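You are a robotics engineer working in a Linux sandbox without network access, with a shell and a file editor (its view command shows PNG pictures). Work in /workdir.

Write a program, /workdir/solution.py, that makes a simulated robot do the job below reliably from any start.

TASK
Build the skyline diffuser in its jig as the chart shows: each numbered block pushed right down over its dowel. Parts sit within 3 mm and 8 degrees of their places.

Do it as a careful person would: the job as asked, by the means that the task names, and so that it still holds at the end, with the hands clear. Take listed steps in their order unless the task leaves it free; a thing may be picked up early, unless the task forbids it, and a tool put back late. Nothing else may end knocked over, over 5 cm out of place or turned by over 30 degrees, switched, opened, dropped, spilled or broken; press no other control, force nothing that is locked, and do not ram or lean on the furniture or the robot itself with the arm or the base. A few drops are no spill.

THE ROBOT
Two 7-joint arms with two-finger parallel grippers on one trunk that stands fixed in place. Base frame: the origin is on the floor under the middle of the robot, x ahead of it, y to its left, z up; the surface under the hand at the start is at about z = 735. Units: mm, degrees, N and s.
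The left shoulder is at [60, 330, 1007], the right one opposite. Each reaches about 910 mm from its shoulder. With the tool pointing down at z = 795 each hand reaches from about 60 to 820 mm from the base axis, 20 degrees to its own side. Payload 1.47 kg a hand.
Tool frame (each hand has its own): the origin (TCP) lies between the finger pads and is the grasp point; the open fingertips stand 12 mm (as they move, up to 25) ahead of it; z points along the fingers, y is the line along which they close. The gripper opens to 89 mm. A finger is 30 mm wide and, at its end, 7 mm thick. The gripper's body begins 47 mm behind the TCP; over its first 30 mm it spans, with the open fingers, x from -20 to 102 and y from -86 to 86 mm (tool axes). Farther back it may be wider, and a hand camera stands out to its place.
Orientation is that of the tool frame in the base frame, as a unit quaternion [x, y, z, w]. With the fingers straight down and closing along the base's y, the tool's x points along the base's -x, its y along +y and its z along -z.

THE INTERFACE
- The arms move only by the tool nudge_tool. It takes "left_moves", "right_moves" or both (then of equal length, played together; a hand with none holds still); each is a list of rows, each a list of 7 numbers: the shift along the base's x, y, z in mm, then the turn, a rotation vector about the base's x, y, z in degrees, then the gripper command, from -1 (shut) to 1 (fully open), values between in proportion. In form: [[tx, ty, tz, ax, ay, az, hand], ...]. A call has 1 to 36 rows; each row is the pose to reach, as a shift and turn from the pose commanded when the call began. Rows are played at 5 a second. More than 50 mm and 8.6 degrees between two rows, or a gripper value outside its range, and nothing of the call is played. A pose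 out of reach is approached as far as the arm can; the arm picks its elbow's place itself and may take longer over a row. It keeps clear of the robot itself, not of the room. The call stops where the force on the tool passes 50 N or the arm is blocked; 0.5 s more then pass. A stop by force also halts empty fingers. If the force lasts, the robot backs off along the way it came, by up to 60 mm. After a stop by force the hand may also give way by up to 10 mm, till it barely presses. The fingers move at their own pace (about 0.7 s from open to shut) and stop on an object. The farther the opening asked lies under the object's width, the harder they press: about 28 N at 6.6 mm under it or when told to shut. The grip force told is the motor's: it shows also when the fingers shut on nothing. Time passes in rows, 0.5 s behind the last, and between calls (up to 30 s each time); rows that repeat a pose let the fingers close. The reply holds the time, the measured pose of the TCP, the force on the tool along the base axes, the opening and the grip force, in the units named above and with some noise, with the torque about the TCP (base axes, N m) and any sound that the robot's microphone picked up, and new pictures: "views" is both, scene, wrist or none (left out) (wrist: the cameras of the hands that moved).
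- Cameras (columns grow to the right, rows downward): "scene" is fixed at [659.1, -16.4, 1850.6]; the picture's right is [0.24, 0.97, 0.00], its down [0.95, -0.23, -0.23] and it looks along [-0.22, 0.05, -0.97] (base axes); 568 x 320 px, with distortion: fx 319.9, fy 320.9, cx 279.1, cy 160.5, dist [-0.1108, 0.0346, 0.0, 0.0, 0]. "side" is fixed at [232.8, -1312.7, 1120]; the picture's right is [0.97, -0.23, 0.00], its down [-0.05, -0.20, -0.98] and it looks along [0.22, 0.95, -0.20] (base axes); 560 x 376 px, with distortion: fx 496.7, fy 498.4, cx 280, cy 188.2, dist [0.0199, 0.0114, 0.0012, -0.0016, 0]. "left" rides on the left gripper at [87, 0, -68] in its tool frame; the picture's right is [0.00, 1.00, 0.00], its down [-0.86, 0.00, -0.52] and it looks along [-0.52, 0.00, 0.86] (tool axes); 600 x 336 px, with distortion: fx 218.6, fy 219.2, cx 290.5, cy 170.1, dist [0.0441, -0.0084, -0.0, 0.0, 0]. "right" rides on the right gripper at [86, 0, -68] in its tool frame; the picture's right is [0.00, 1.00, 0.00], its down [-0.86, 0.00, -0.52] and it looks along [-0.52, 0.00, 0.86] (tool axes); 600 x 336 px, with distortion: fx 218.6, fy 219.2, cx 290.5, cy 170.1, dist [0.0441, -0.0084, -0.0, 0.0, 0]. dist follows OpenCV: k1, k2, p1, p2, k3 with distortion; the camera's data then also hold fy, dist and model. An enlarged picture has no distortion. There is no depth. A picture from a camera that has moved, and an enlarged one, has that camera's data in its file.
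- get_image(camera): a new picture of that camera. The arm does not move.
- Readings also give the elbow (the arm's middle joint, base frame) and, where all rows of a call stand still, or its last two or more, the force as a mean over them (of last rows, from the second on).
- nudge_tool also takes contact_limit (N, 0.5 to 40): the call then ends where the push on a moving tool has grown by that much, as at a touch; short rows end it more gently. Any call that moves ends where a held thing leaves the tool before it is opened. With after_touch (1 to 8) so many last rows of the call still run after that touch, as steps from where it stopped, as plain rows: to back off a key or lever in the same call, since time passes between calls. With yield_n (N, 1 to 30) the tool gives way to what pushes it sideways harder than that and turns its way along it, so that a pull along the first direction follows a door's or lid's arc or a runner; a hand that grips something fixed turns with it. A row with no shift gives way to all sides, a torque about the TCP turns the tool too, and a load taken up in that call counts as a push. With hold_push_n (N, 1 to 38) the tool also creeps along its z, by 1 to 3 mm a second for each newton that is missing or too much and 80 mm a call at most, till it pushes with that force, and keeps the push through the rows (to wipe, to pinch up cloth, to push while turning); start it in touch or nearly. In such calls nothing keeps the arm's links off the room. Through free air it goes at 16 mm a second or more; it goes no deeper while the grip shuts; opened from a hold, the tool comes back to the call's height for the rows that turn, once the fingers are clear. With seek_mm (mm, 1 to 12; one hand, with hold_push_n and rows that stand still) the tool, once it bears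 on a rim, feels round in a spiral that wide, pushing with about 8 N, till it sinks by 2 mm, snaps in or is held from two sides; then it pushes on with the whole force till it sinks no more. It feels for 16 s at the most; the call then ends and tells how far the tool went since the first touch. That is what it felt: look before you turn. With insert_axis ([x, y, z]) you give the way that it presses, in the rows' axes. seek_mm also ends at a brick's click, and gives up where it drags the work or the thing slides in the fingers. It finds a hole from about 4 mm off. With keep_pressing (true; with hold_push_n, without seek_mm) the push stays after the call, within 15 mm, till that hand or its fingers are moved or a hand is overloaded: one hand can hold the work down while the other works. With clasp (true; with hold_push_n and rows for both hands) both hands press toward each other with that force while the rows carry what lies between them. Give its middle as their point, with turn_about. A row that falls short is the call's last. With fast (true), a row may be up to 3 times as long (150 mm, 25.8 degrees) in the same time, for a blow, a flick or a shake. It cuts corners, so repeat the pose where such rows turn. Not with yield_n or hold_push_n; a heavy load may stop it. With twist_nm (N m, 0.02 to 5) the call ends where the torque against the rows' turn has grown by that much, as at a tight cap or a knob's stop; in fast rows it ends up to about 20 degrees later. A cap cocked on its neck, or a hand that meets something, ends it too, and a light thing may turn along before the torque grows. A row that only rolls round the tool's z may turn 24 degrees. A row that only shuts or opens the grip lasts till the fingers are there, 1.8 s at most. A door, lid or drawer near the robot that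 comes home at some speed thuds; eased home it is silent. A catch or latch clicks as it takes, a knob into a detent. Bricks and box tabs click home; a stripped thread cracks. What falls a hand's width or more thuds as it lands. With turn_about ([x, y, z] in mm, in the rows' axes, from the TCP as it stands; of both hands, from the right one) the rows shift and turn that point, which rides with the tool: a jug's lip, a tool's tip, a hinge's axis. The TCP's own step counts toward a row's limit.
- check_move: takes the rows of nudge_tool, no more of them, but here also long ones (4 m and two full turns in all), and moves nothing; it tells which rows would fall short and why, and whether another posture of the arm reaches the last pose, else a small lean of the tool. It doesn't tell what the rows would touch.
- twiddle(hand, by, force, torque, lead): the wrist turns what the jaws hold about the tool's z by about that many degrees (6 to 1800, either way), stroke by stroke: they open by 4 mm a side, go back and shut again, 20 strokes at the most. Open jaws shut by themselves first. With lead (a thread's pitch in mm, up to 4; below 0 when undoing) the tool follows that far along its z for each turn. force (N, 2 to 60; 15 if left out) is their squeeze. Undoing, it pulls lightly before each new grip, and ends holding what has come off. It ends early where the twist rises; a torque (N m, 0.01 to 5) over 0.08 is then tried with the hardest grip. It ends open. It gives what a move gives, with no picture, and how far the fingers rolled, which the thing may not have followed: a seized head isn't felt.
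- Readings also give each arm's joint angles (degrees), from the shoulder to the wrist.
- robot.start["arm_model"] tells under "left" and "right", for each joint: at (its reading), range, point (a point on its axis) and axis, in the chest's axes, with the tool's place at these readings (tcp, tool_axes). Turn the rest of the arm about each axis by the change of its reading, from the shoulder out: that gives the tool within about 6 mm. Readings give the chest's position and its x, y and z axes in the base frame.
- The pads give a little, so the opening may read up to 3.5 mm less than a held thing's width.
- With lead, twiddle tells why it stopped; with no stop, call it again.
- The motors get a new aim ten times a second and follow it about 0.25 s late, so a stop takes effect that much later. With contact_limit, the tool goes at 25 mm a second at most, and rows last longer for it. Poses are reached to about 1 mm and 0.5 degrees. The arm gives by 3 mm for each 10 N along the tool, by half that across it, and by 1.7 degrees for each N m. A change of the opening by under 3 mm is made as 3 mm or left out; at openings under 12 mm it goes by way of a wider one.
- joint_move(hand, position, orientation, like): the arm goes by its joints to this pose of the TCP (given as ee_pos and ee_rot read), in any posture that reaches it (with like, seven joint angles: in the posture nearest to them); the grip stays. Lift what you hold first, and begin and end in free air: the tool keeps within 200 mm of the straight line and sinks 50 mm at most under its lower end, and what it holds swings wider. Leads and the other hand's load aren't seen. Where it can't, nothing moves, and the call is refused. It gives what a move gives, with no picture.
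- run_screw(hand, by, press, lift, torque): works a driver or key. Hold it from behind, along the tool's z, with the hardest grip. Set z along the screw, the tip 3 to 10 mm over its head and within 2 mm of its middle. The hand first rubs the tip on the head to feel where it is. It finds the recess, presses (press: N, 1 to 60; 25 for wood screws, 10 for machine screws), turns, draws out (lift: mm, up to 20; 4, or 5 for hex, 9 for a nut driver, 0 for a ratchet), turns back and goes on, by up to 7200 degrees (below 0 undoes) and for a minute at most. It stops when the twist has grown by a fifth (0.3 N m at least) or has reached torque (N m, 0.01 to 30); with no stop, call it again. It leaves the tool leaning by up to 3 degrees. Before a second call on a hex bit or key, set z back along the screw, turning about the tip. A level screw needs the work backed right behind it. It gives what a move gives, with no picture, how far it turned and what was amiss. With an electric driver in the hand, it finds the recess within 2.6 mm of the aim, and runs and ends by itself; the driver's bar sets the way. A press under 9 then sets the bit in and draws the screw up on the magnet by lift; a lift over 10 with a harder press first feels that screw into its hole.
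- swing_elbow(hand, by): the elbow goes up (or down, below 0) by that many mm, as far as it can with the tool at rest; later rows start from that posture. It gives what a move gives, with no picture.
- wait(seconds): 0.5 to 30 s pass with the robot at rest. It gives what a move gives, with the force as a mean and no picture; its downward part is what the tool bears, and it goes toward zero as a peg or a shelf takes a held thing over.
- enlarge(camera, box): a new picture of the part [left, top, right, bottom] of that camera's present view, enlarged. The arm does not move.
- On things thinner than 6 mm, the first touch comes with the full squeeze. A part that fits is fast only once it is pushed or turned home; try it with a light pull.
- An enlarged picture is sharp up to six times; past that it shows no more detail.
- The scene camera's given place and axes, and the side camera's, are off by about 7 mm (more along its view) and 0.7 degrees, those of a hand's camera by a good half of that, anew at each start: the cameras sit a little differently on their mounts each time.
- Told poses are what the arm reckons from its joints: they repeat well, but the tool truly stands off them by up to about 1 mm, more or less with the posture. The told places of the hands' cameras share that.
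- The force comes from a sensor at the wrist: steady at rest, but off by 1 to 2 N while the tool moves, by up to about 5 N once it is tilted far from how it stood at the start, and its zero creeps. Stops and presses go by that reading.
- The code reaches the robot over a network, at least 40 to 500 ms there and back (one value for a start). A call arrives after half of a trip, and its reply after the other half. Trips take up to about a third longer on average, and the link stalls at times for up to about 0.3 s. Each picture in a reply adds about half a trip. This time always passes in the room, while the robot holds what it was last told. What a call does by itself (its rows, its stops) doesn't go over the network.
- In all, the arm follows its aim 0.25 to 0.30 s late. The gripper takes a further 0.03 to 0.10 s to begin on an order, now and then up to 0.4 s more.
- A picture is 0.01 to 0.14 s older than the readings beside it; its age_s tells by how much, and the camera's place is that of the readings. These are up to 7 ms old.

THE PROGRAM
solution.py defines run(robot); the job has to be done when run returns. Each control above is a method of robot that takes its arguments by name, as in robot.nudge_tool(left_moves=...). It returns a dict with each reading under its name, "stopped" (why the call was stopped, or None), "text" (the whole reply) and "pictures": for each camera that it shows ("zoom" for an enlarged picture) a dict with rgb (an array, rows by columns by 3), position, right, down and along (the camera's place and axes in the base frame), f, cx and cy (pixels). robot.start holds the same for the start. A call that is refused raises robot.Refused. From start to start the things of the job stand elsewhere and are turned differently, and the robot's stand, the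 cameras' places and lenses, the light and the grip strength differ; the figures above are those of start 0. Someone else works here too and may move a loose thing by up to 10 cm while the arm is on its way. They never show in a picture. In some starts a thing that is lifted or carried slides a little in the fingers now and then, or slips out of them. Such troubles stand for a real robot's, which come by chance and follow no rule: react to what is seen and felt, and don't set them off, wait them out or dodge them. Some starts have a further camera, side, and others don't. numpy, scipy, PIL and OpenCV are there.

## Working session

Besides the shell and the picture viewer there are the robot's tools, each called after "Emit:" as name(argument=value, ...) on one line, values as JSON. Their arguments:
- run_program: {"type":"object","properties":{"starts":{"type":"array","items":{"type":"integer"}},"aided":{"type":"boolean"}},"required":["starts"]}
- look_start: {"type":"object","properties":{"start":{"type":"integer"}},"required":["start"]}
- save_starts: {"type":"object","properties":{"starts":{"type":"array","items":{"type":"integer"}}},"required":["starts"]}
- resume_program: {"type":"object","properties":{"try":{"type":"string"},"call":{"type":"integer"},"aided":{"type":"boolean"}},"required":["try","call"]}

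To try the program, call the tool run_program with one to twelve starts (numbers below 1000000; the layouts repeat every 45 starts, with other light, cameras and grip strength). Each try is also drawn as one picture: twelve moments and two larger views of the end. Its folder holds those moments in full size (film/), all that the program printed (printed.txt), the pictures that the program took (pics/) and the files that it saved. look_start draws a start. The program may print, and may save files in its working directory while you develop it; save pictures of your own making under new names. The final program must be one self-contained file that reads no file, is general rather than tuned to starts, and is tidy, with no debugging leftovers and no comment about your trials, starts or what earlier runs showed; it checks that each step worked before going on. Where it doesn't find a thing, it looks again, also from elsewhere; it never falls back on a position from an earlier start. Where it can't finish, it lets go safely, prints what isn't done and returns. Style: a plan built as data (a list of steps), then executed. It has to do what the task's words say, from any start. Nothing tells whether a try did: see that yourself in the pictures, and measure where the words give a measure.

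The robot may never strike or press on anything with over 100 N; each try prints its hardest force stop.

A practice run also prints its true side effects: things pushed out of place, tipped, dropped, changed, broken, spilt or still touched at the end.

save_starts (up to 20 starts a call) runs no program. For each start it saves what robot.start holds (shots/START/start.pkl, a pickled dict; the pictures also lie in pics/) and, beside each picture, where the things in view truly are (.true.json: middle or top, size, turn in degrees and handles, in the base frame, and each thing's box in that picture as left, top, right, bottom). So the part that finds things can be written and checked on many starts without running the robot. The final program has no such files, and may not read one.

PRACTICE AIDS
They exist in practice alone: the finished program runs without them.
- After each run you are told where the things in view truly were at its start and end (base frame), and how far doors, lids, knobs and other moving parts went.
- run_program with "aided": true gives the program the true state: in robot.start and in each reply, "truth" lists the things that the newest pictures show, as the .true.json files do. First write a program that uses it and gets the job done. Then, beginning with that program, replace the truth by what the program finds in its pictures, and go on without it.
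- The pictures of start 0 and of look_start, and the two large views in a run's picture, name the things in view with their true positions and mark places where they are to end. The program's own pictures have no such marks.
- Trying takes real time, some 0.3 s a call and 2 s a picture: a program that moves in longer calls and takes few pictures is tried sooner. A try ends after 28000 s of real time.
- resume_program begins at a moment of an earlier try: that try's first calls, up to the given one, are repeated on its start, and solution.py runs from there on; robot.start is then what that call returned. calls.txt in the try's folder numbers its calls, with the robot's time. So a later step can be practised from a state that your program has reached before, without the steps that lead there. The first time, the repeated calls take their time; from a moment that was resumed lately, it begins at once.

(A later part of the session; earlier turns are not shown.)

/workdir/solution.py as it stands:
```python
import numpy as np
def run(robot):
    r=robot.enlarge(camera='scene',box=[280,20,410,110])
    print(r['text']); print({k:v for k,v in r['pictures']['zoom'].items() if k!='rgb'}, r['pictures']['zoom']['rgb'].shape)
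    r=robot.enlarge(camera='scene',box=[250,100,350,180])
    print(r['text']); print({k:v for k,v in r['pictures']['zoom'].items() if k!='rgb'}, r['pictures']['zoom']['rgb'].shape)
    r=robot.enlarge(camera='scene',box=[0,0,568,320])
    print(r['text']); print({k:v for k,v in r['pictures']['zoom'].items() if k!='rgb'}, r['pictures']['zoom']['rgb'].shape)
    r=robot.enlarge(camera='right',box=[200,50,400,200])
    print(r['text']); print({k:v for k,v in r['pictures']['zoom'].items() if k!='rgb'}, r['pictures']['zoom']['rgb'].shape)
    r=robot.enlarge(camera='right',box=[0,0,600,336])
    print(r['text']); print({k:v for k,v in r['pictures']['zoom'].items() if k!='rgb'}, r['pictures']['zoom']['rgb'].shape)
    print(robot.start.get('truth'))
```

Emit:
run_program(starts=[5], aided=true)

```text
start 5: the program ran to its end; ended at 1 s after 5 calls; force stops 0; side effects: none; picture: runs/004_start5/film.png
truly, at the start (base frame, mm): birch diffuser block middle [439.0, 153.0, 790.0], turned 1.0 degrees; birch diffuser block middle [538.0, 106.0, 750.0], turned 22.0 degrees; walnut diffuser block middle [481.0, 24.0, 785.0], turned -77.0 degrees; cherry diffuser block middle [457.0, -222.0, 755.0], turned -82.0 degrees; oak diffuser block middle [530.0, -370.0, 780.0], turned -89.0 degrees; oak diffuser block middle [457.0, -469.0, 760.0], turned -90.0 degrees; oak diffuser block middle [711.0, 191.0, 800.0], turned 17.0 degrees; walnut diffuser block middle [746.0, 118.0, 805.0], turned -106.0 degrees; cherry diffuser block middle [665.0, 51.0, 795.0], turned 89.0 degrees; birch diffuser block middle [598.0, -258.0, 770.0], turned 156.0 degrees; walnut diffuser block middle [710.0, -320.0, 765.0], turned -70.0 degrees; cherry diffuser block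 middle [696.0, -439.0, 775.0], turned -34.0 degrees; diffuser board middle [605.0, -120.0, 747.0], turned -90.0 degrees
truly, at the end (base frame, mm): birch diffuser block middle [439.0, 153.0, 790.0], turned 1.0 degrees; birch diffuser block middle [538.0, 106.0, 750.0], turned 22.0 degrees; walnut diffuser block middle [481.0, 24.0, 785.0], turned -77.0 degrees; cherry diffuser block middle [457.0, -222.0, 755.0], turned -82.0 degrees; oak diffuser block middle [530.0, -370.0, 780.0], turned -89.0 degrees; oak diffuser block middle [457.0, -469.0, 760.0], turned -90.0 degrees; oak diffuser block middle [711.0, 191.0, 800.0], turned 17.0 degrees; walnut diffuser block middle [746.0, 118.0, 805.0], turned -106.0 degrees; cherry diffuser block middle [665.0, 51.0, 795.0], turned 89.0 degrees; birch diffuser block middle [598.0, -258.0, 770.0], turned 156.0 degrees; walnut diffuser block middle [710.0, -320.0, 765.0], turned -70.0 degrees; cherry diffuser block middle [696.0, -439.0, 775.0], turned -34.0 degrees; diffuser board middle [605.0, -120.0, 747.0], turned -90.0 degrees
2.4, 1121.5]), 'right': array([-1.e-04,  1.e+00,  7.e-04]), 'down': array([ 8.567e-01, -3.000e-04,  5.159e-01]), 'along': array([ 5.159e-01,  7.000e-04, -8.567e-01]), 'f': 489.9, 'cx': 279.2, 'cy': 265.0, 'age_s': 0.041} (332, 600, 3)
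1.01 times; it has an f, cx and cy of its own
{'position': array([ 313. , -232.3, 1121.5]), 'right': array([-2.e-04,  1.e+00,  7.e-04]), 'down': array([ 8.566e-01, -2.000e-04,  5.159e-01]), 'along': array([ 5.159e-01,  7.000e-04, -8.566e-01]), 'f': 221.3, 'cx': 295.8, 'cy': 167.9, 'age_s': 0.022} (332, 600, 3)
[{'name': 'birch diffuser block', 'centre': [439.0, 153.0, 790.0], 'size': [40.0, 40.0, 110.0], 'yaw': 1.0, 'tilt': 0, 'foot_top_z': [735.0, 845.0]}, {'name': 'birch diffuser block', 'centre': [538.0, 106.0, 750.0], 'size': [40.0, 40.0, 30.0], 'yaw': 22.0, 'tilt': 0, 'foot_top_z': [735.0, 765.0]}, {'name': 'walnut diffuser block', 'centre': [481.0, 24.0, 785.0], 'size': [40.0, 40.0, 100.0], 'yaw': -77.0, 'tilt': 0, 'foot_top_z': [735.0, 835.0]}, {'name': 'cherry diffuser block', 'centre': [457.0, -222.0, 755.0], 'size': [40.0, 40.0, 40.0], 'yaw': -82.0, 'tilt': 0, 'foot_top_z': [735.0, 775.0]}, {'name': 'oak diffuser block', 'centre': [530.0, -370.0, 780.0], 'size': [40.0, 40.0, 90.0], 'yaw': -89.0, 'tilt': 0, 'foot_top_z': [735.0, 825.0]}, {'name': 'oak diffuser block', 'centre': [457.0, -469.0, 760.0], 'size': [40.0, 40.0, 50.0], 'yaw': -90.0, 'tilt': 0, 'foot_top_z': [735.0, 785.0]}, {'name': 'oak diffuser block', 'centre': [711.0, 191.0, 800.0], 'size': [40.0, 40.0, 130.0], 'yaw': 17.0, 'tilt': 0, 'foot_top_z': [735.0, 865.0]}, {'name': 'walnut diffuser block', 'centre': [746.0, 118.0, 805.0], 'size': [40.0, 40.0, 140.0], 'yaw': -106.0, 'tilt': 0, 'foot_top_z': [735.0, 875.0]}, {'name': 'cherry diffuser block', 'centre': [665.0, 51.0, 795.0], 'size': [40.0, 40.0, 120.0], 'yaw': 89.0, 'tilt': 0, 'foot_top_z': [735.0, 855.0]}, {'name': 'birch diffuser block', 'centre': [598.0, -258.0, 770.0], 'size': [40.0, 40.0, 70.0], 'yaw': 156.0, 'tilt': 0, 'foot_top_z': [735.0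, 805.0]}, {'name': 'walnut diffuser block', 'centre': [710.0, -320.0, 765.0], 'size': [40.0, 40.0, 60.0], 'yaw': -70.0, 'tilt': 0, 'foot_top_z': [735.0, 795.0]}, {'name': 'cherry diffuser block', 'centre': [696.0, -439.0, 775.0], 'size': [40.0, 40.0, 80.0], 'yaw': -34.0, 'tilt': 0, 'foot_top_z': [735.0, 815.0]}, {'name': 'diffuser board', 'centre': [605.0, -120.0, 747.0], 'size': [190.0, 166.0, 24.0], 'yaw': -90.0, 'tilt': 0, 'foot_top_z': [735.0, 759.0]}]
```

View /workdir/tmp/a.png

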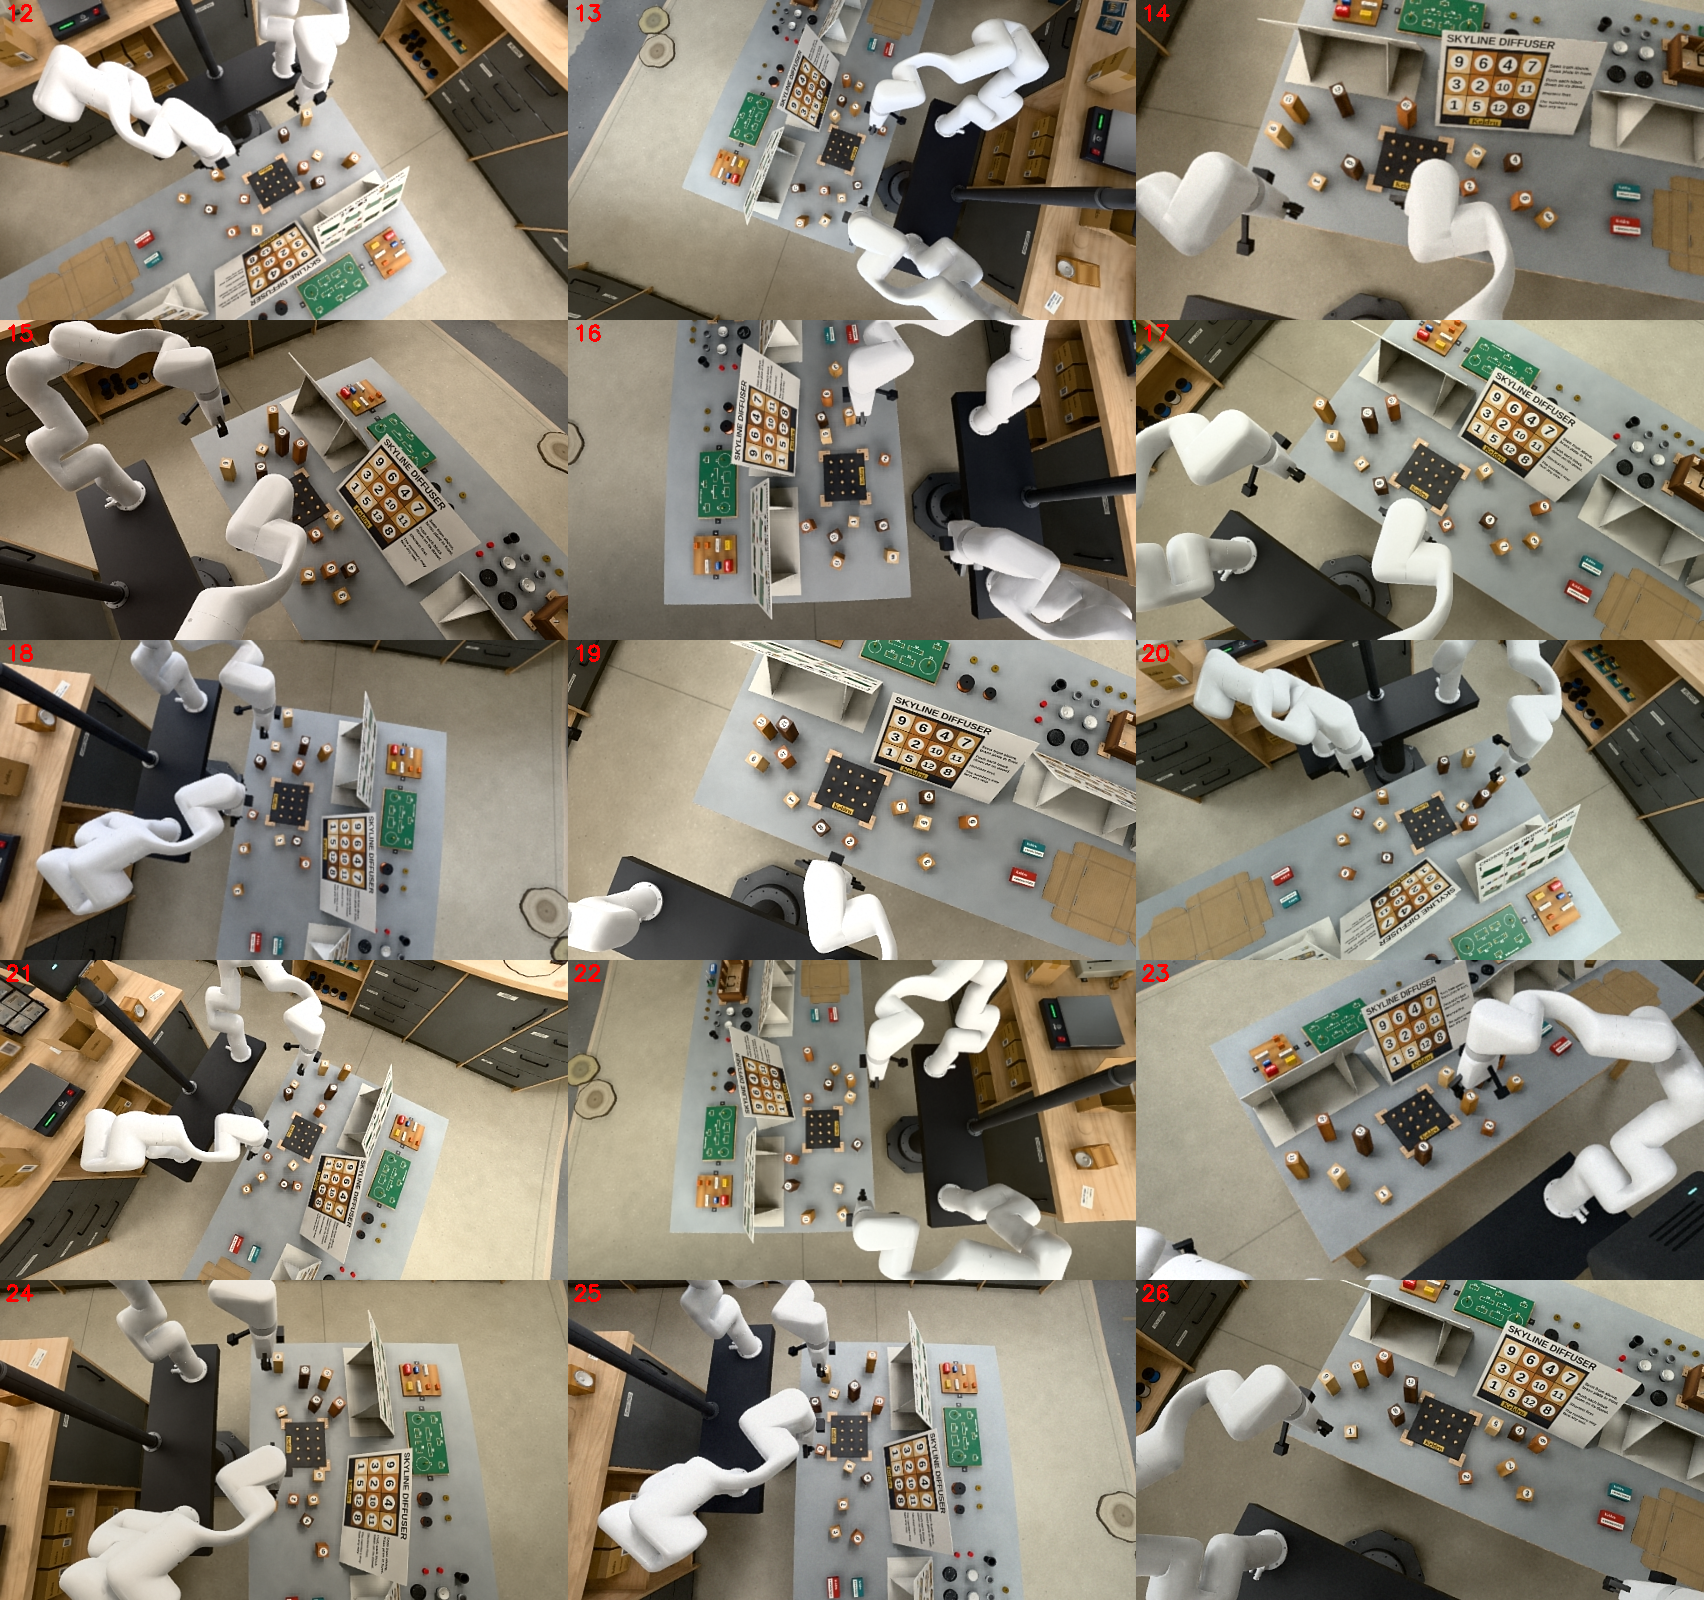

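```bash
cd /workdir; ls -R runs/004_start5; cat runs/004_start5/calls.txt; head -c 2500 runs/004_start5/printed.txt
```

```text
runs/004_start5:
calls.txt
film
film.png
pics
printed.txt
solution.py

runs/004_start5/film:
00_0s.png
01_0s.png
02_0s.png
03_0s.png
04_0s.png
05_0s.png
06_1s.png
07_1s.png
08_1s.png
09_1s.png
10_1s.png
11_1s.png

runs/004_start5/pics:
000_left.json
000_left.png
000_right.json
000_right.png
000_scene.json
000_scene.png
000_side.json
000_side.png
001_zoom.json
001_zoom.png
002_zoom.json
002_zoom.png
003_zoom.json
003_zoom.png
004_zoom.json
004_zoom.png
005_zoom.json
005_zoom.png
1 0.1 s enlarge
2 0.3 s enlarge
3 0.4 s enlarge
4 0.6 s enlarge
5 0.8 s enlarge
3.42 times; it has an f, cx and cy of its own
{'position': array([  83.9,  -87.8, 2117.4]), 'right': array([-0.0511, -0.9987,  0.    ]), 'down': array([-0.9505,  0.0487, -0.3068]), 'along': array([ 0.3064, -0.0157, -0.9518]), 'f': 1345.7, 'cx': 52.8, 'cy': 491.4, 'age_s': 0.103} (319, 568, 3)
3.98 times; it has an f, cx and cy of its own
{'position': array([  83.9,  -87.8, 2117.4]), 'right': array([-0.0511, -0.9987,  0.    ]), 'down': array([-0.9505,  0.0487, -0.3068]), 'along': array([ 0.3064, -0.0157, -0.9518]), 'f': 1565.7, 'cx': 200.1, 'cy': 241.5, 'age_s': 0.074} (319, 568, 3)
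0.93 times; it has an f, cx and cy of its own
{'position': array([  83.9,  -87.8, 2117.4]), 'right': array([-0.0511, -0.9987,  0.    ]), 'down': array([-0.9505,  0.0487, -0.3068]), 'along': array([ 0.3064, -0.0157, -0.9518]), 'f': 367.3, 'cx': 278.6, 'cy': 160.0, 'age_s': 0.121} (319, 568, 3)
2.24 times; it has an f, cx and cy of its own
{'position': array([ 313. , -232.4, 1121.5]), 'right': array([-1.e-04,  1.e+00,  7.e-04]), 'down': array([ 8.567e-01, -3.000e-04,  5.159e-01]), 'along': array([ 5.159e-01,  7.000e-04, -8.567e-01]), 'f': 489.9, 'cx': 279.2, 'cy': 265.0, 'age_s': 0.041} (332, 600, 3)
1.01 times; it has an f, cx and cy of its own
{'position': array([ 313. , -232.3, 1121.5]), 'right': array([-2.e-04,  1.e+00,  7.e-04]), 'down': array([ 8.566e-01, -2.000e-04,  5.159e-01]), 'along': array([ 5.159e-01,  7.000e-04, -8.566e-01]), 'f': 221.3, 'cx': 295.8, 'cy': 167.9, 'age_s': 0.022} (332, 600, 3)
[{'name': 'birch diffuser block', 'centre': [439.0, 153.0, 790.0], 'size': [40.0, 40.0, 110.0], 'yaw': 1.0, 'tilt': 0, 'foot_top_z': [735.0, 845.0]}, {'name': 'birch diffuser block', 'centre': [538.0, 106.0, 750.0], 'size': [40.0, 40.0, 30.0], 'yaw': 22.0, 'tilt': 0, 'foot_top_z': [735.0, 765.0]}, {'name': 'walnut diffuser block', 'centre': [481.0, 24.0, 785.0], 'size': [40.0, 40.0, 100.0], 'yaw': -77.0, 'tilt': 0, 'foot_top_z': [735.0, 835.0]}, {'name': 'cherry diffuser block', 'centre': [457.0, -222.0, 755.0], 'size': [40.0, 40.0, 40.0], 'yaw': -82.0, 'tilt': 0, 'foot_top_z': [735.0, 775.0]}, {'name': 'oak diffuser block', 'centre': [530.0, -370.0, 780.0], 'size': [40.0, 40.0, 90.0], 'yaw': -89.0, 'tilt': 0, 'foot_top_z': [735.0, 825.0]}, {'name': 'oak diffuser block', 'centre': [457.0, -469.0, 760.0], 'size': [40.0, 40.0, 50.0], 'yaw': -90.0, 'tilt': 0, 'foot_top_z':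 [735.0, 785.0]}, {'name': 'oak diffuser block', 'centre': [711.0, 191.0, 800.0], 'size': [40.0, 40.0, 130.0], 
```

```bash
cd /workdir; python3 -c "
import cv2,numpy as np
ims=[cv2.resize(cv2.imread(f'runs/004_start5/pics/00{i}_zoom.png'),(900,504),interpolation=cv2.INTER_CUBIC) for i in (1,2,4,5)]
cv2.imwrite('tmp/a.png',np.vstack([np.hstack(ims[:2]),np.hstack(ims[2:])]))"
```

```text
(no output)
```

View /workdir/tmp/a.png

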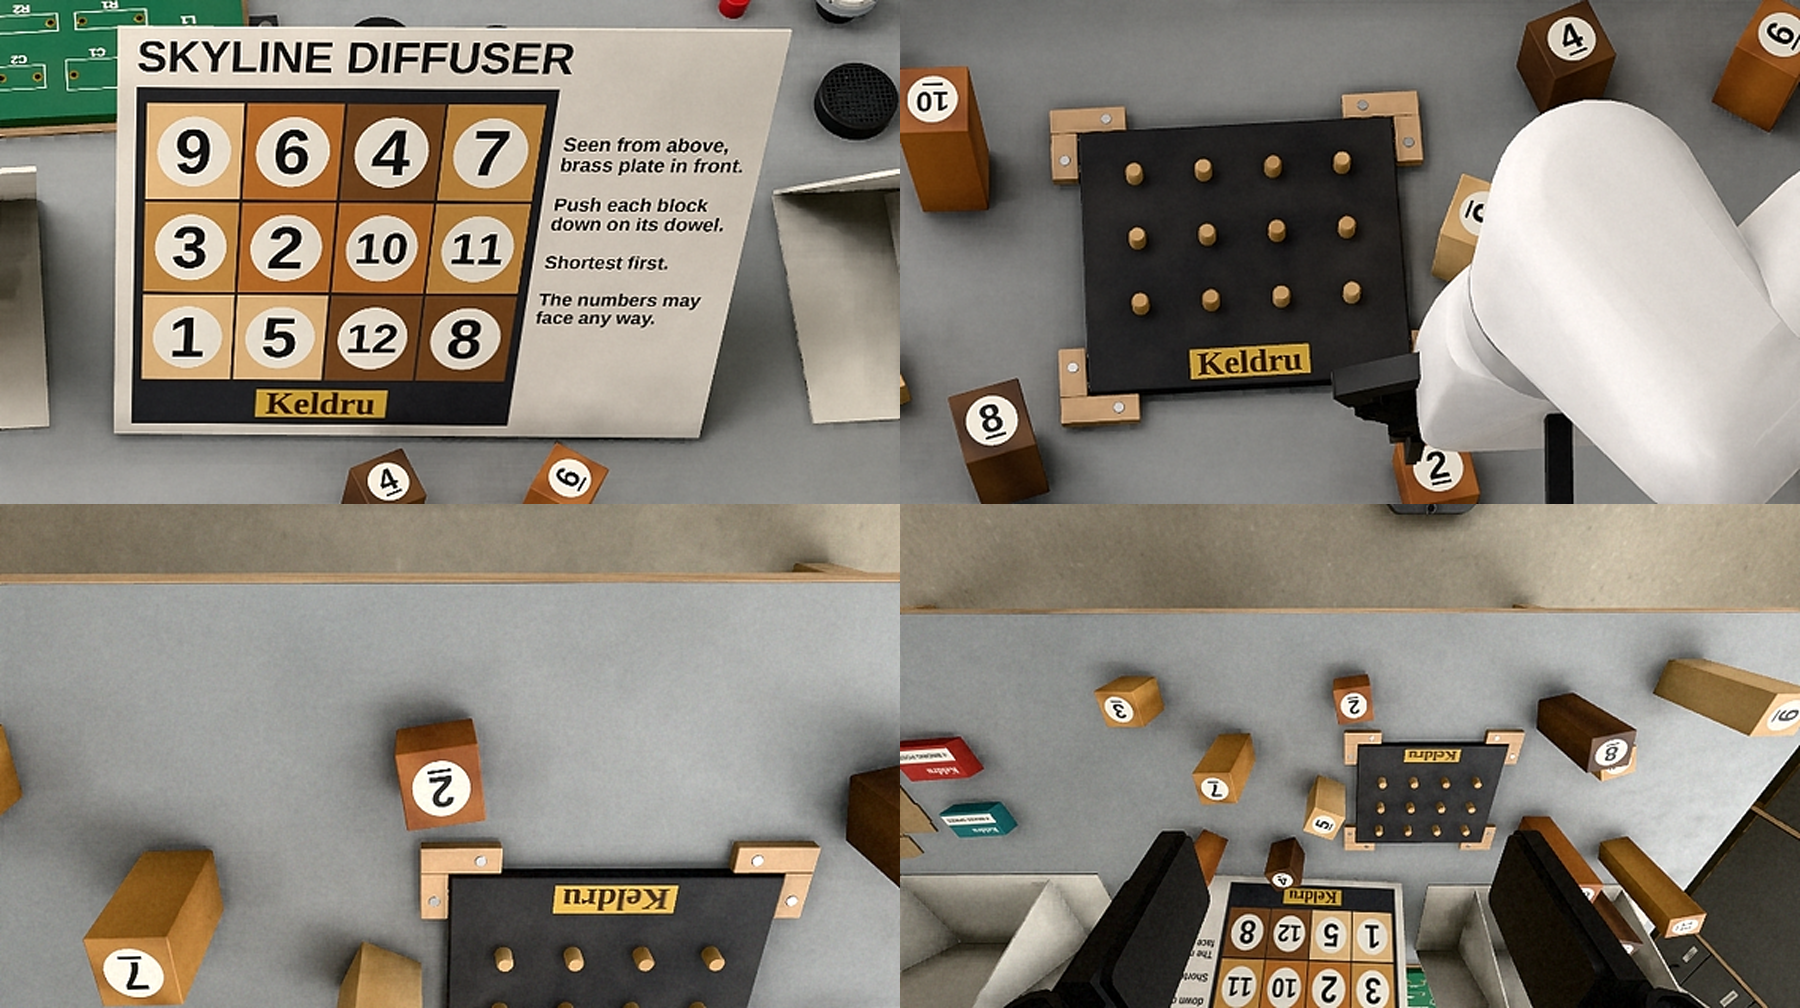

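View /workdir/runs/004_start5/film.png

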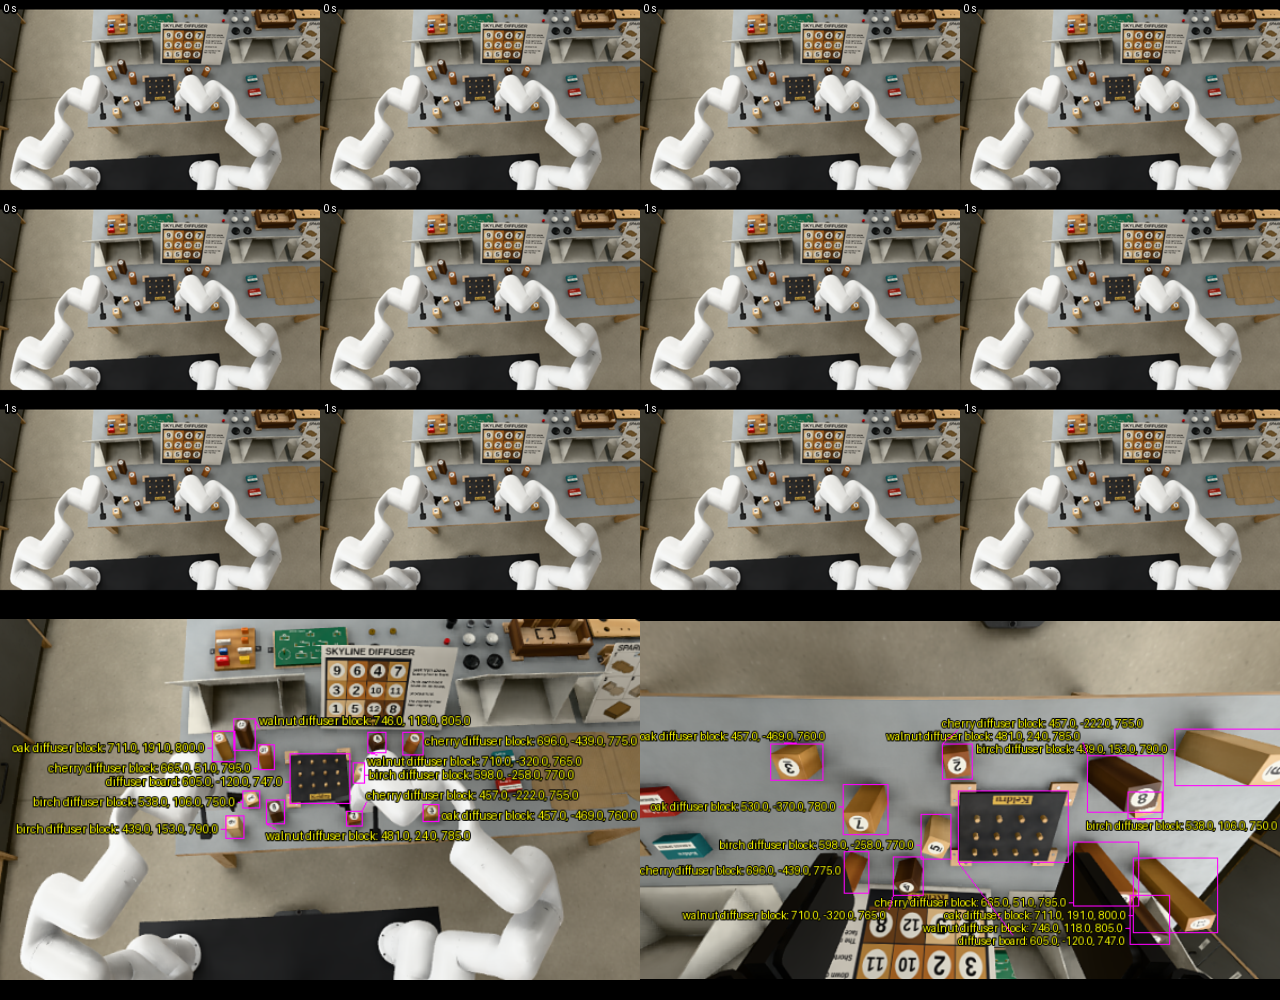

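```bash
cd /workdir; mkdir -p dev; cat > dev/base.py <<'E'
import numpy as np, cv2, pickle
from scipy.spatial.transform import Rotation as Rot
DOWN=np.diag([-1.,1,-1])
def pose(r,h): return np.array(r[h+'_ee_pos'],float),Rot.from_quat(r[h+'_ee_rot']).as_matrix()
def rz(a): return Rot.from_euler('z',a,degrees=True).as_matrix()
def ry(a): return Rot.from_euler('y',a,degrees=True).as_matrix()
def rx(a): return Rot.from_euler('x',a,degrees=True).as_matrix()
def proj(c,P):
    P=np.atleast_2d(P)-c['position']
    x,y,z=P@c['right'],P@c['down'],P@c['along']
    x,y=x/z,y/z
    if 'dist' in c:
        k=c['dist'];r2=x*x+y*y;g=1+k[0]*r2+k[1]*r2*r2
        x,y=x*g+2*k[2]*x*y+k[3]*(r2+2*x*x),y*g+k[2]*(r2+2*y*y)+2*k[3]*x*y
    return np.stack([c['cx']+c['f']*x,c['cy']+c.get('fy',c['f'])*y],1)
class Bot:
    def __init__(s,robot):
        s.robot=robot;s.r=dict(robot.start);s.g={'left':1.,'right':1.};s.log=[]
    def upd(s,r):
        s.r.update(r);return r
    def move(s,h,p=None,R=None,g=None,step=45,extra=0,views='none',**kw):
        p0,R0=pose(s.r,h)
        p=p0 if p is None else np.array(p,float); R=R0 if R is None else R
        if g is not None: s.g[h]=g
        d=p-p0;w=Rot.from_matrix(R@R0.T).as_rotvec(degrees=True)
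        n=int(max(1,np.ceil(np.linalg.norm(d)/step),np.ceil(np.linalg.norm(w)/8)))
        rows=[[*map(float,d*min(1,i/n)),*map(float,w*min(1,i/n)),float(s.g[h])] for i in range(1,n+1+extra)]
        r=s.upd(s.robot.nudge_tool(**{h+'_moves':rows},views=views,**kw))
        p1,R1=pose(r,h)
        print(h,'t',r['t'],'err',np.round(p1-p,1),np.round(Rot.from_matrix(R1@R.T).as_rotvec(degrees=True),2),'F',r[h+'_ft_force'],'w',r[h+'_gripper_width'],r[h+'_grasp_force'],'stop',r['stopped'])
        return r
    def zoom(s,cam,box,tag=''):
        r=s.robot.enlarge(camera=cam,box=[int(b) for b in box])
        s.log.append((tag,cam,r['pictures']['zoom'],{k:v for k,v in s.r.items() if k not in('pictures',)}))
        return r['pictures']['zoom']
    def save(s): pickle.dump(s.log,open('log.pkl','wb'))
E
cat > dev/e1.py <<'E'
def run(robot):
    b=Bot(robot)
    side=robot.start['pictures']['side']
    P=np.array([430,-480,1050.])
    v=P-side['position'];az=np.degrees(np.arctan2(v[1],v[0]))
    def shot(tag,half=110,up=60):
        u=proj(side,pose(b.r,'right')[0]+[0,0,up])[0];k=half*side['f']/np.linalg.norm(v)
        b.zoom('side',[u[0]-k*1.5,max(0,u[1]-k),u[0]+k*1.5,u[1]+k],tag)
    r=b.move('right',P,rz(az-90)@DOWN);print(r['text'])
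    shot('side_open',170,130); shot('side_open2')
    b.move('right',P,rz(az)@DOWN)
    shot('front_open',170,130); shot('front_open2',90)
    for w in (60,40,0):
        r=b.move('right',g=w/89*2-1,extra=4)
        shot('front%d'%w,70,35)
    print(r['text'])
    b.move('right',P,rz(az-90)@DOWN,g=40/89*2-1)
    shot('side40',70,35)
    r=robot.check_move(right_moves=[[400,400,-250,0,0,0,1]]);print(r)
    r=robot.check_move(right_moves=[[0,0,0,0,0,-170,1]]);print(r)
    r=robot.check_move(right_moves=[[0,0,0,0,0,170,1]]);print(r)
    r=robot.check_move(right_moves=[[10,0,0,0,0,0,1]]);print(r)
    print(robot.get_image(camera='right').keys())
    b.save()
E
cat dev/base.py dev/e1.py > solution.py
```

```text
(no output)
```

Emit:
run_program(starts=[0])

```text
start 0: the program ran to its end; ended at 17 s after 19 calls; force stops 0; side effects: none; picture: runs/005_start0/film.png
truly, at the start (base frame, mm): birch diffuser block middle [476.0, 369.0, 790.0], turned -6.0 degrees; birch diffuser block middle [471.0, 213.0, 750.0], turned 107.0 degrees; walnut diffuser block middle [382.0, 168.0, 785.0], turned -100.0 degrees; cherry diffuser block middle [331.0, -96.0, 755.0], turned 148.0 degrees; oak diffuser block middle [400.0, -269.0, 780.0], turned -81.0 degrees; oak diffuser block middle [423.0, -439.0, 760.0], turned 97.0 degrees; oak diffuser block middle [559.0, 405.0, 800.0], turned -110.0 degrees; walnut diffuser block middle [548.0, 265.0, 805.0], turned 161.0 degrees; cherry diffuser block middle [548.0, 127.0, 795.0], turned -21.0 degrees; birch diffuser block middle [492.0, -203.0, 770.0], turned 145.0 degrees; walnut diffuser block middle [532.0, -321.0, 765.0], turned -53.0 degrees; cherry diffuser block middle [463.0, -329.0, 775.0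], turned -90.0 degrees; diffuser board middle [505.0, -20.0, 747.0], turned -90.0 degrees; diffuser chart middle [755.0, -270.0, 868.0], turned -82.0 degrees
truly, at the end (base frame, mm): birch diffuser block middle [476.0, 369.0, 790.0], turned -6.0 degrees; birch diffuser block middle [471.0, 213.0, 750.0], turned 107.0 degrees; walnut diffuser block middle [382.0, 168.0, 785.0], turned -100.0 degrees; cherry diffuser block middle [331.0, -96.0, 755.0], turned 148.0 degrees; oak diffuser block middle [400.0, -269.0, 780.0], turned -81.0 degrees; oak diffuser block middle [423.0, -439.0, 760.0], turned 97.0 degrees; oak diffuser block middle [559.0, 405.0, 800.0], turned -110.0 degrees; walnut diffuser block middle [548.0, 265.0, 805.0], turned 161.0 degrees; cherry diffuser block middle [548.0, 127.0, 795.0], turned -21.0 degrees; birch diffuser block middle [492.0, -203.0, 770.0], turned 145.0 degrees; walnut diffuser block middle [532.0, -321.0, 765.0], turned -53.0 degrees; cherry diffuser block middle [463.0, -329.0, 775.0], turned -90.0 degrees; binding post pack middle [440.0, -655.0, 746.0], turned -86.0 degrees; spike pack middle [540.0, -655.0, 746.0], turned -86.0 degrees; brown spares box inner wall middle [485.0, -769.0, 736.0], turned to -0.0 degrees (shut 90.0, open 0.0); diffuser chart middle [755.0, -270.0, 868.0], turned -82.0 degrees
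truly, parts that move: brown spares box inner wall turns from 90 (shut) to 0 (open) degrees: -0 at the start, -0 to -0 on the way, -0 at the end
 1242.0]
right joints allow a turn about the tool's z of: [360.0, -40.0]
chest position: [0.1, 0.1, 1007.0]
chest axes: [[1.0, -0.0001, 0.0], [0.0001, 1.0, -0.0001], [0.0, 0.0001, 1.0]]
right t 5.4 err [ 0.   0.  -0.7] [ -0.04  -0.33 -36.54] F [-0.1, -0.3, 0.0] w 88.9 0.1 stop None
right t 8.0 err [0.5 0.2 0.8] [-0.04  0.11 -0.  ] F [0.0, -0.3, -0.2] w 60.1 0.0 stop None
right t 10.3 err [0. 0. 0.] [0. 0. 0.] F [-0.1, -0.4, -0.2] w 40.0 0.0 stop None
right t 12.8 err [-0.1  0.   0. ] [0. 0. 0.] F [0.0, -0.3, -0.2] w 0.0 22.1 stop None
t: 12.8
left_ee_pos: [375.8, 269.9, 1077.0]
left_ee_rot: [0.0, 1.0, 0.0, 0.0]
left_ft_force: [0.1, 0.3, 0.1]
left_mean force: [0.09, 0.19, 0.11]
left_torque: [-0.03, 0.01, 0.0]
left_gripper_width: 88.9
left_grasp_force: 0.1
left_joint angles: [33.3, -32.2, -16.5, 126.9, -8.7, 84.3, -159.9]
left_elbow: [-27.0, 405.0, 1281.8]
right_ee_pos: [430.4, -479.8, 1050.1]
right_ee_rot: [-0.343, 0.939, -0.002, 0.001]
right_ft_force: [0.0, -0.3, -0.2]
right_mean force: [-0.08, -0.29, -0.11]
right_torque: [0.04, -0.01, 0.0]
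right_gripper_width: 0.0
right_grasp_force: 22.1
right_joint angles: [118.4, -103.4, -26.9, 109.5, -81.5, 153.5, -175.4]
right_elbow: [222.0, -579.1, 984.9]
right joints allow a turn about the tool's z of: [360.0, 0.0]
chest position: [0.1, -0.0, 1007.0]
chest axes: [[1.0, 0.0, 0.0], [0.0, 1.0, 0.0], [0.0, 0.0, 1.0]]
right t 15.3 err [ 0.   0.2 -0.1] [-0.15 -0.33 -0.12] F [-0.2, -0.3, -0.1] w 40.0 0.1 stop None
{'stopped': None, 'text': 'right hand would fall short: row 1 (row 1: joint 1 at its end (1 is at the shoulder); short by 120.0 mm and 0.0 degrees; no clear posture reaches the last pose from here)', 'right hand would fall short': 'row 1 (row 1: joint 1 at its end (1 is at the shoulder); short by 120.0 mm and 0.0 degrees; no clear posture reaches the last pose from here)', 'pictures': {}}
{'stopped': None, 'text': 'every row is in reach', 'every row is in reach': '', 'pictures': {}}
{'stopped': None, 'text': 'right hand would fall short: row 1 (row 1: joint 7 at its end (1 is at the shoulder); short by 0.0 mm and 116.0 degrees; another posture of the arm reaches the last pose)', 'right hand would fall short': 'row 1 (row 1: joint 7 at its end (1 is at the shoulder); short by 0.0 mm and 116.0 degrees; another posture of the arm reaches the last pose)', 'pictures': {}}
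{'stopped': None, 'text': 'every row is in reach', 'every row is in reach': '', 'pictures': {}}
dict_keys(['stopped', 'text', 'taken', 'pictures'])
```

```bash
cd /workdir; ls runs/005_start0 runs/005_start0/pics; head -30 runs/005_start0/printed.txt; python3 -c "
import cv2,numpy as np,pickle
L=pickle.load(open('runs/005_start0/log.pkl','rb'))
ims=[cv2.resize(l[2]['rgb'][:,:,::-1],(560,376)) for l in L]
ims.append(ims[0]*0)
cv2.imwrite('tmp/a.png',np.vstack([np.hstack(ims[i:i+3]) for i in (0,3,6)]))"
```

```text
runs/005_start0:
calls.txt
film
film.png
log.pkl
pics
printed.txt
solution.py

runs/005_start0/pics:
000_left.json
000_left.png
000_right.json
000_right.png
000_scene.json
000_scene.png
000_side.json
000_side.png
002_zoom.json
002_zoom.png
003_zoom.json
003_zoom.png
006_zoom.json
006_zoom.png
007_zoom.json
007_zoom.png
009_zoom.json
009_zoom.png
011_zoom.json
011_zoom.png
014_zoom.json
014_zoom.png
016_zoom.json
016_zoom.png
022_right.json
022_right.png
right t 2.3 err [-0.5 -0.5 -0.1] [ 0.35  0.07 -0.  ] F [-0.1, 0.0, 0.1] w 88.9 0.1 stop None
t: 2.3
left_ee_pos: [375.9, 270.2, 1077.0]
left_ee_rot: [0.0, 1.0, 0.0, 0.0]
left_ft_force: [-0.1, 0.2, -0.1]
left_torque: [-0.02, -0.02, 0.01]
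left_gripper_width: 88.9
left_grasp_force: 0.0
left_joint angles: [33.3, -32.2, -16.5, 126.9, -8.7, 84.3, -159.9]
left_elbow: [-27.0, 405.0, 1281.8]
right_ee_pos: [429.5, -480.5, 1049.9]
right_ee_rot: [0.116, 0.993, 0.003, -0.001]
right_ft_force: [-0.1, 0.0, 0.1]
right_torque: [0.01, -0.01, 0.0]
right_gripper_width: 88.9
right_grasp_force: 0.1
right_joint angles: [59.1, -42.1, -59.1, 116.8, -34.8, 88.5, -157.6]
right_elbow: [8.0, -505.0, 1242.0]
right joints allow a turn about the tool's z of: [360.0, -40.0]
chest position: [0.1, 0.1, 1007.0]
chest axes: [[1.0, -0.0001, 0.0], [0.0001, 1.0, -0.0001], [0.0, 0.0001, 1.0]]
right t 5.4 err [ 0.   0.  -0.7] [ -0.04  -0.33 -36.54] F [-0.1, -0.3, 0.0] w 88.9 0.1 stop None
right t 8.0 err [0.5 0.2 0.8] [-0.04  0.11 -0.  ] F [0.0, -0.3, -0.2] w 60.1 0.0 stop None
right t 10.3 err [0. 0. 0.] [0. 0. 0.] F [-0.1, -0.4, -0.2] w 40.0 0.0 stop None
right t 12.8 err [-0.1  0.   0. ] [0. 0. 0.] F [0.0, -0.3, -0.2] w 0.0 22.1 stop None
t: 12.8
left_ee_pos: [375.8, 269.9, 1077.0]
left_ee_rot: [0.0, 1.0, 0.0, 0.0]
left_ft_force: [0.1, 0.3, 0.1]
left_mean force: [0.09, 0.19, 0.11]
```

View /workdir/tmp/a.png

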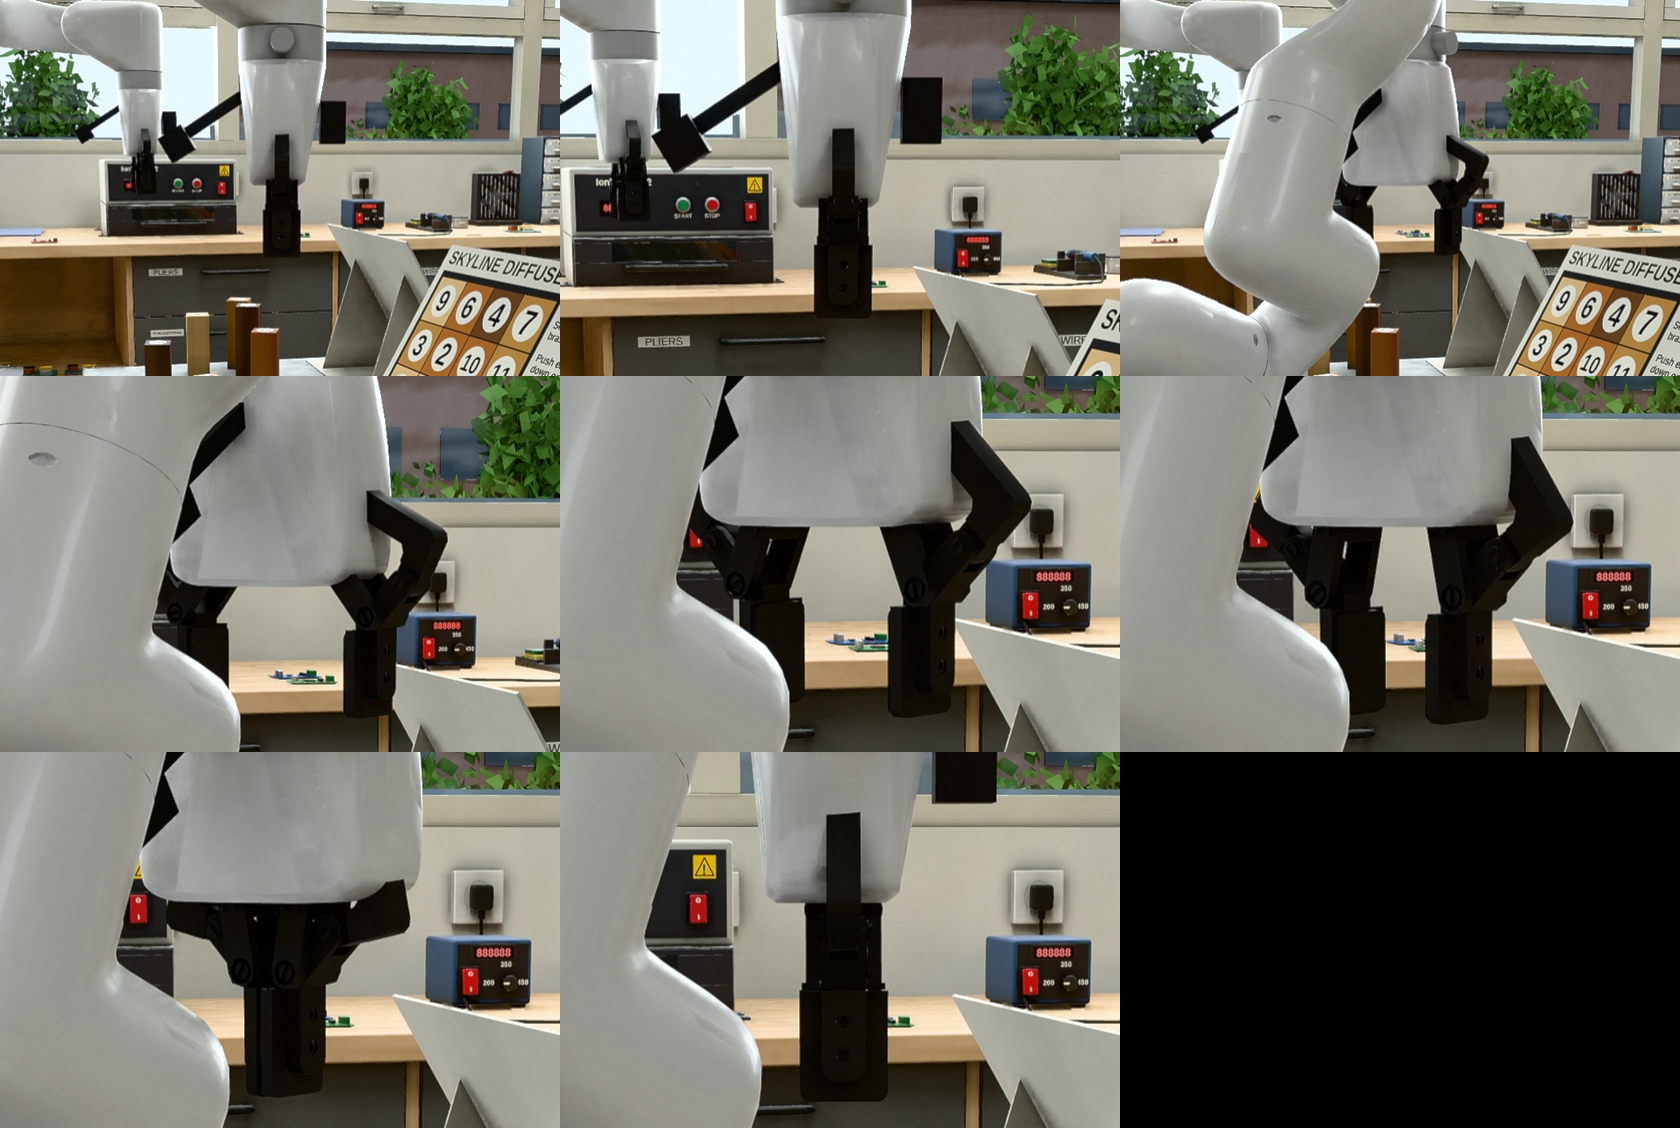

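```bash
cd /workdir; cat > dev/e1.py <<'E'
def run(robot):
    b=Bot(robot)
    side=robot.start['pictures']['side']
    P=np.array([430,-480,1050.])
    v=P-side['position'];az=np.degrees(np.arctan2(v[1],v[0]))
    def shot(tag,half=110,up=60):
        u=proj(side,pose(b.r,'right')[0]+[0,0,up])[0];k=half*side['f']/np.linalg.norm(v)
        b.zoom('side',[u[0]-k*1.5,max(0,u[1]-k),u[0]+k*1.5,u[1]+k],tag)
    r=b.move('right',P,rz(az-90)@DOWN)
    shot('side_open',110,70)
    b.move('right',P,rz(az-180)@DOWN)
    shot('front_open',110,70)
    for w in (60,40,0):
        r=b.move('right',g=w/89*2-1,extra=4)
        shot('front%d'%w,70,35)
    print(r['text'])
    P[2]=1000
    b.move('right',P,rz(az-270)@DOWN,g=40/89*2-1)
    shot('side40',180,150)
    print(b.r['text'])
    robot.get_image(camera='right')
    b.save()
E
cat dev/base.py dev/e1.py > solution.py
```

```text
(no output)
```

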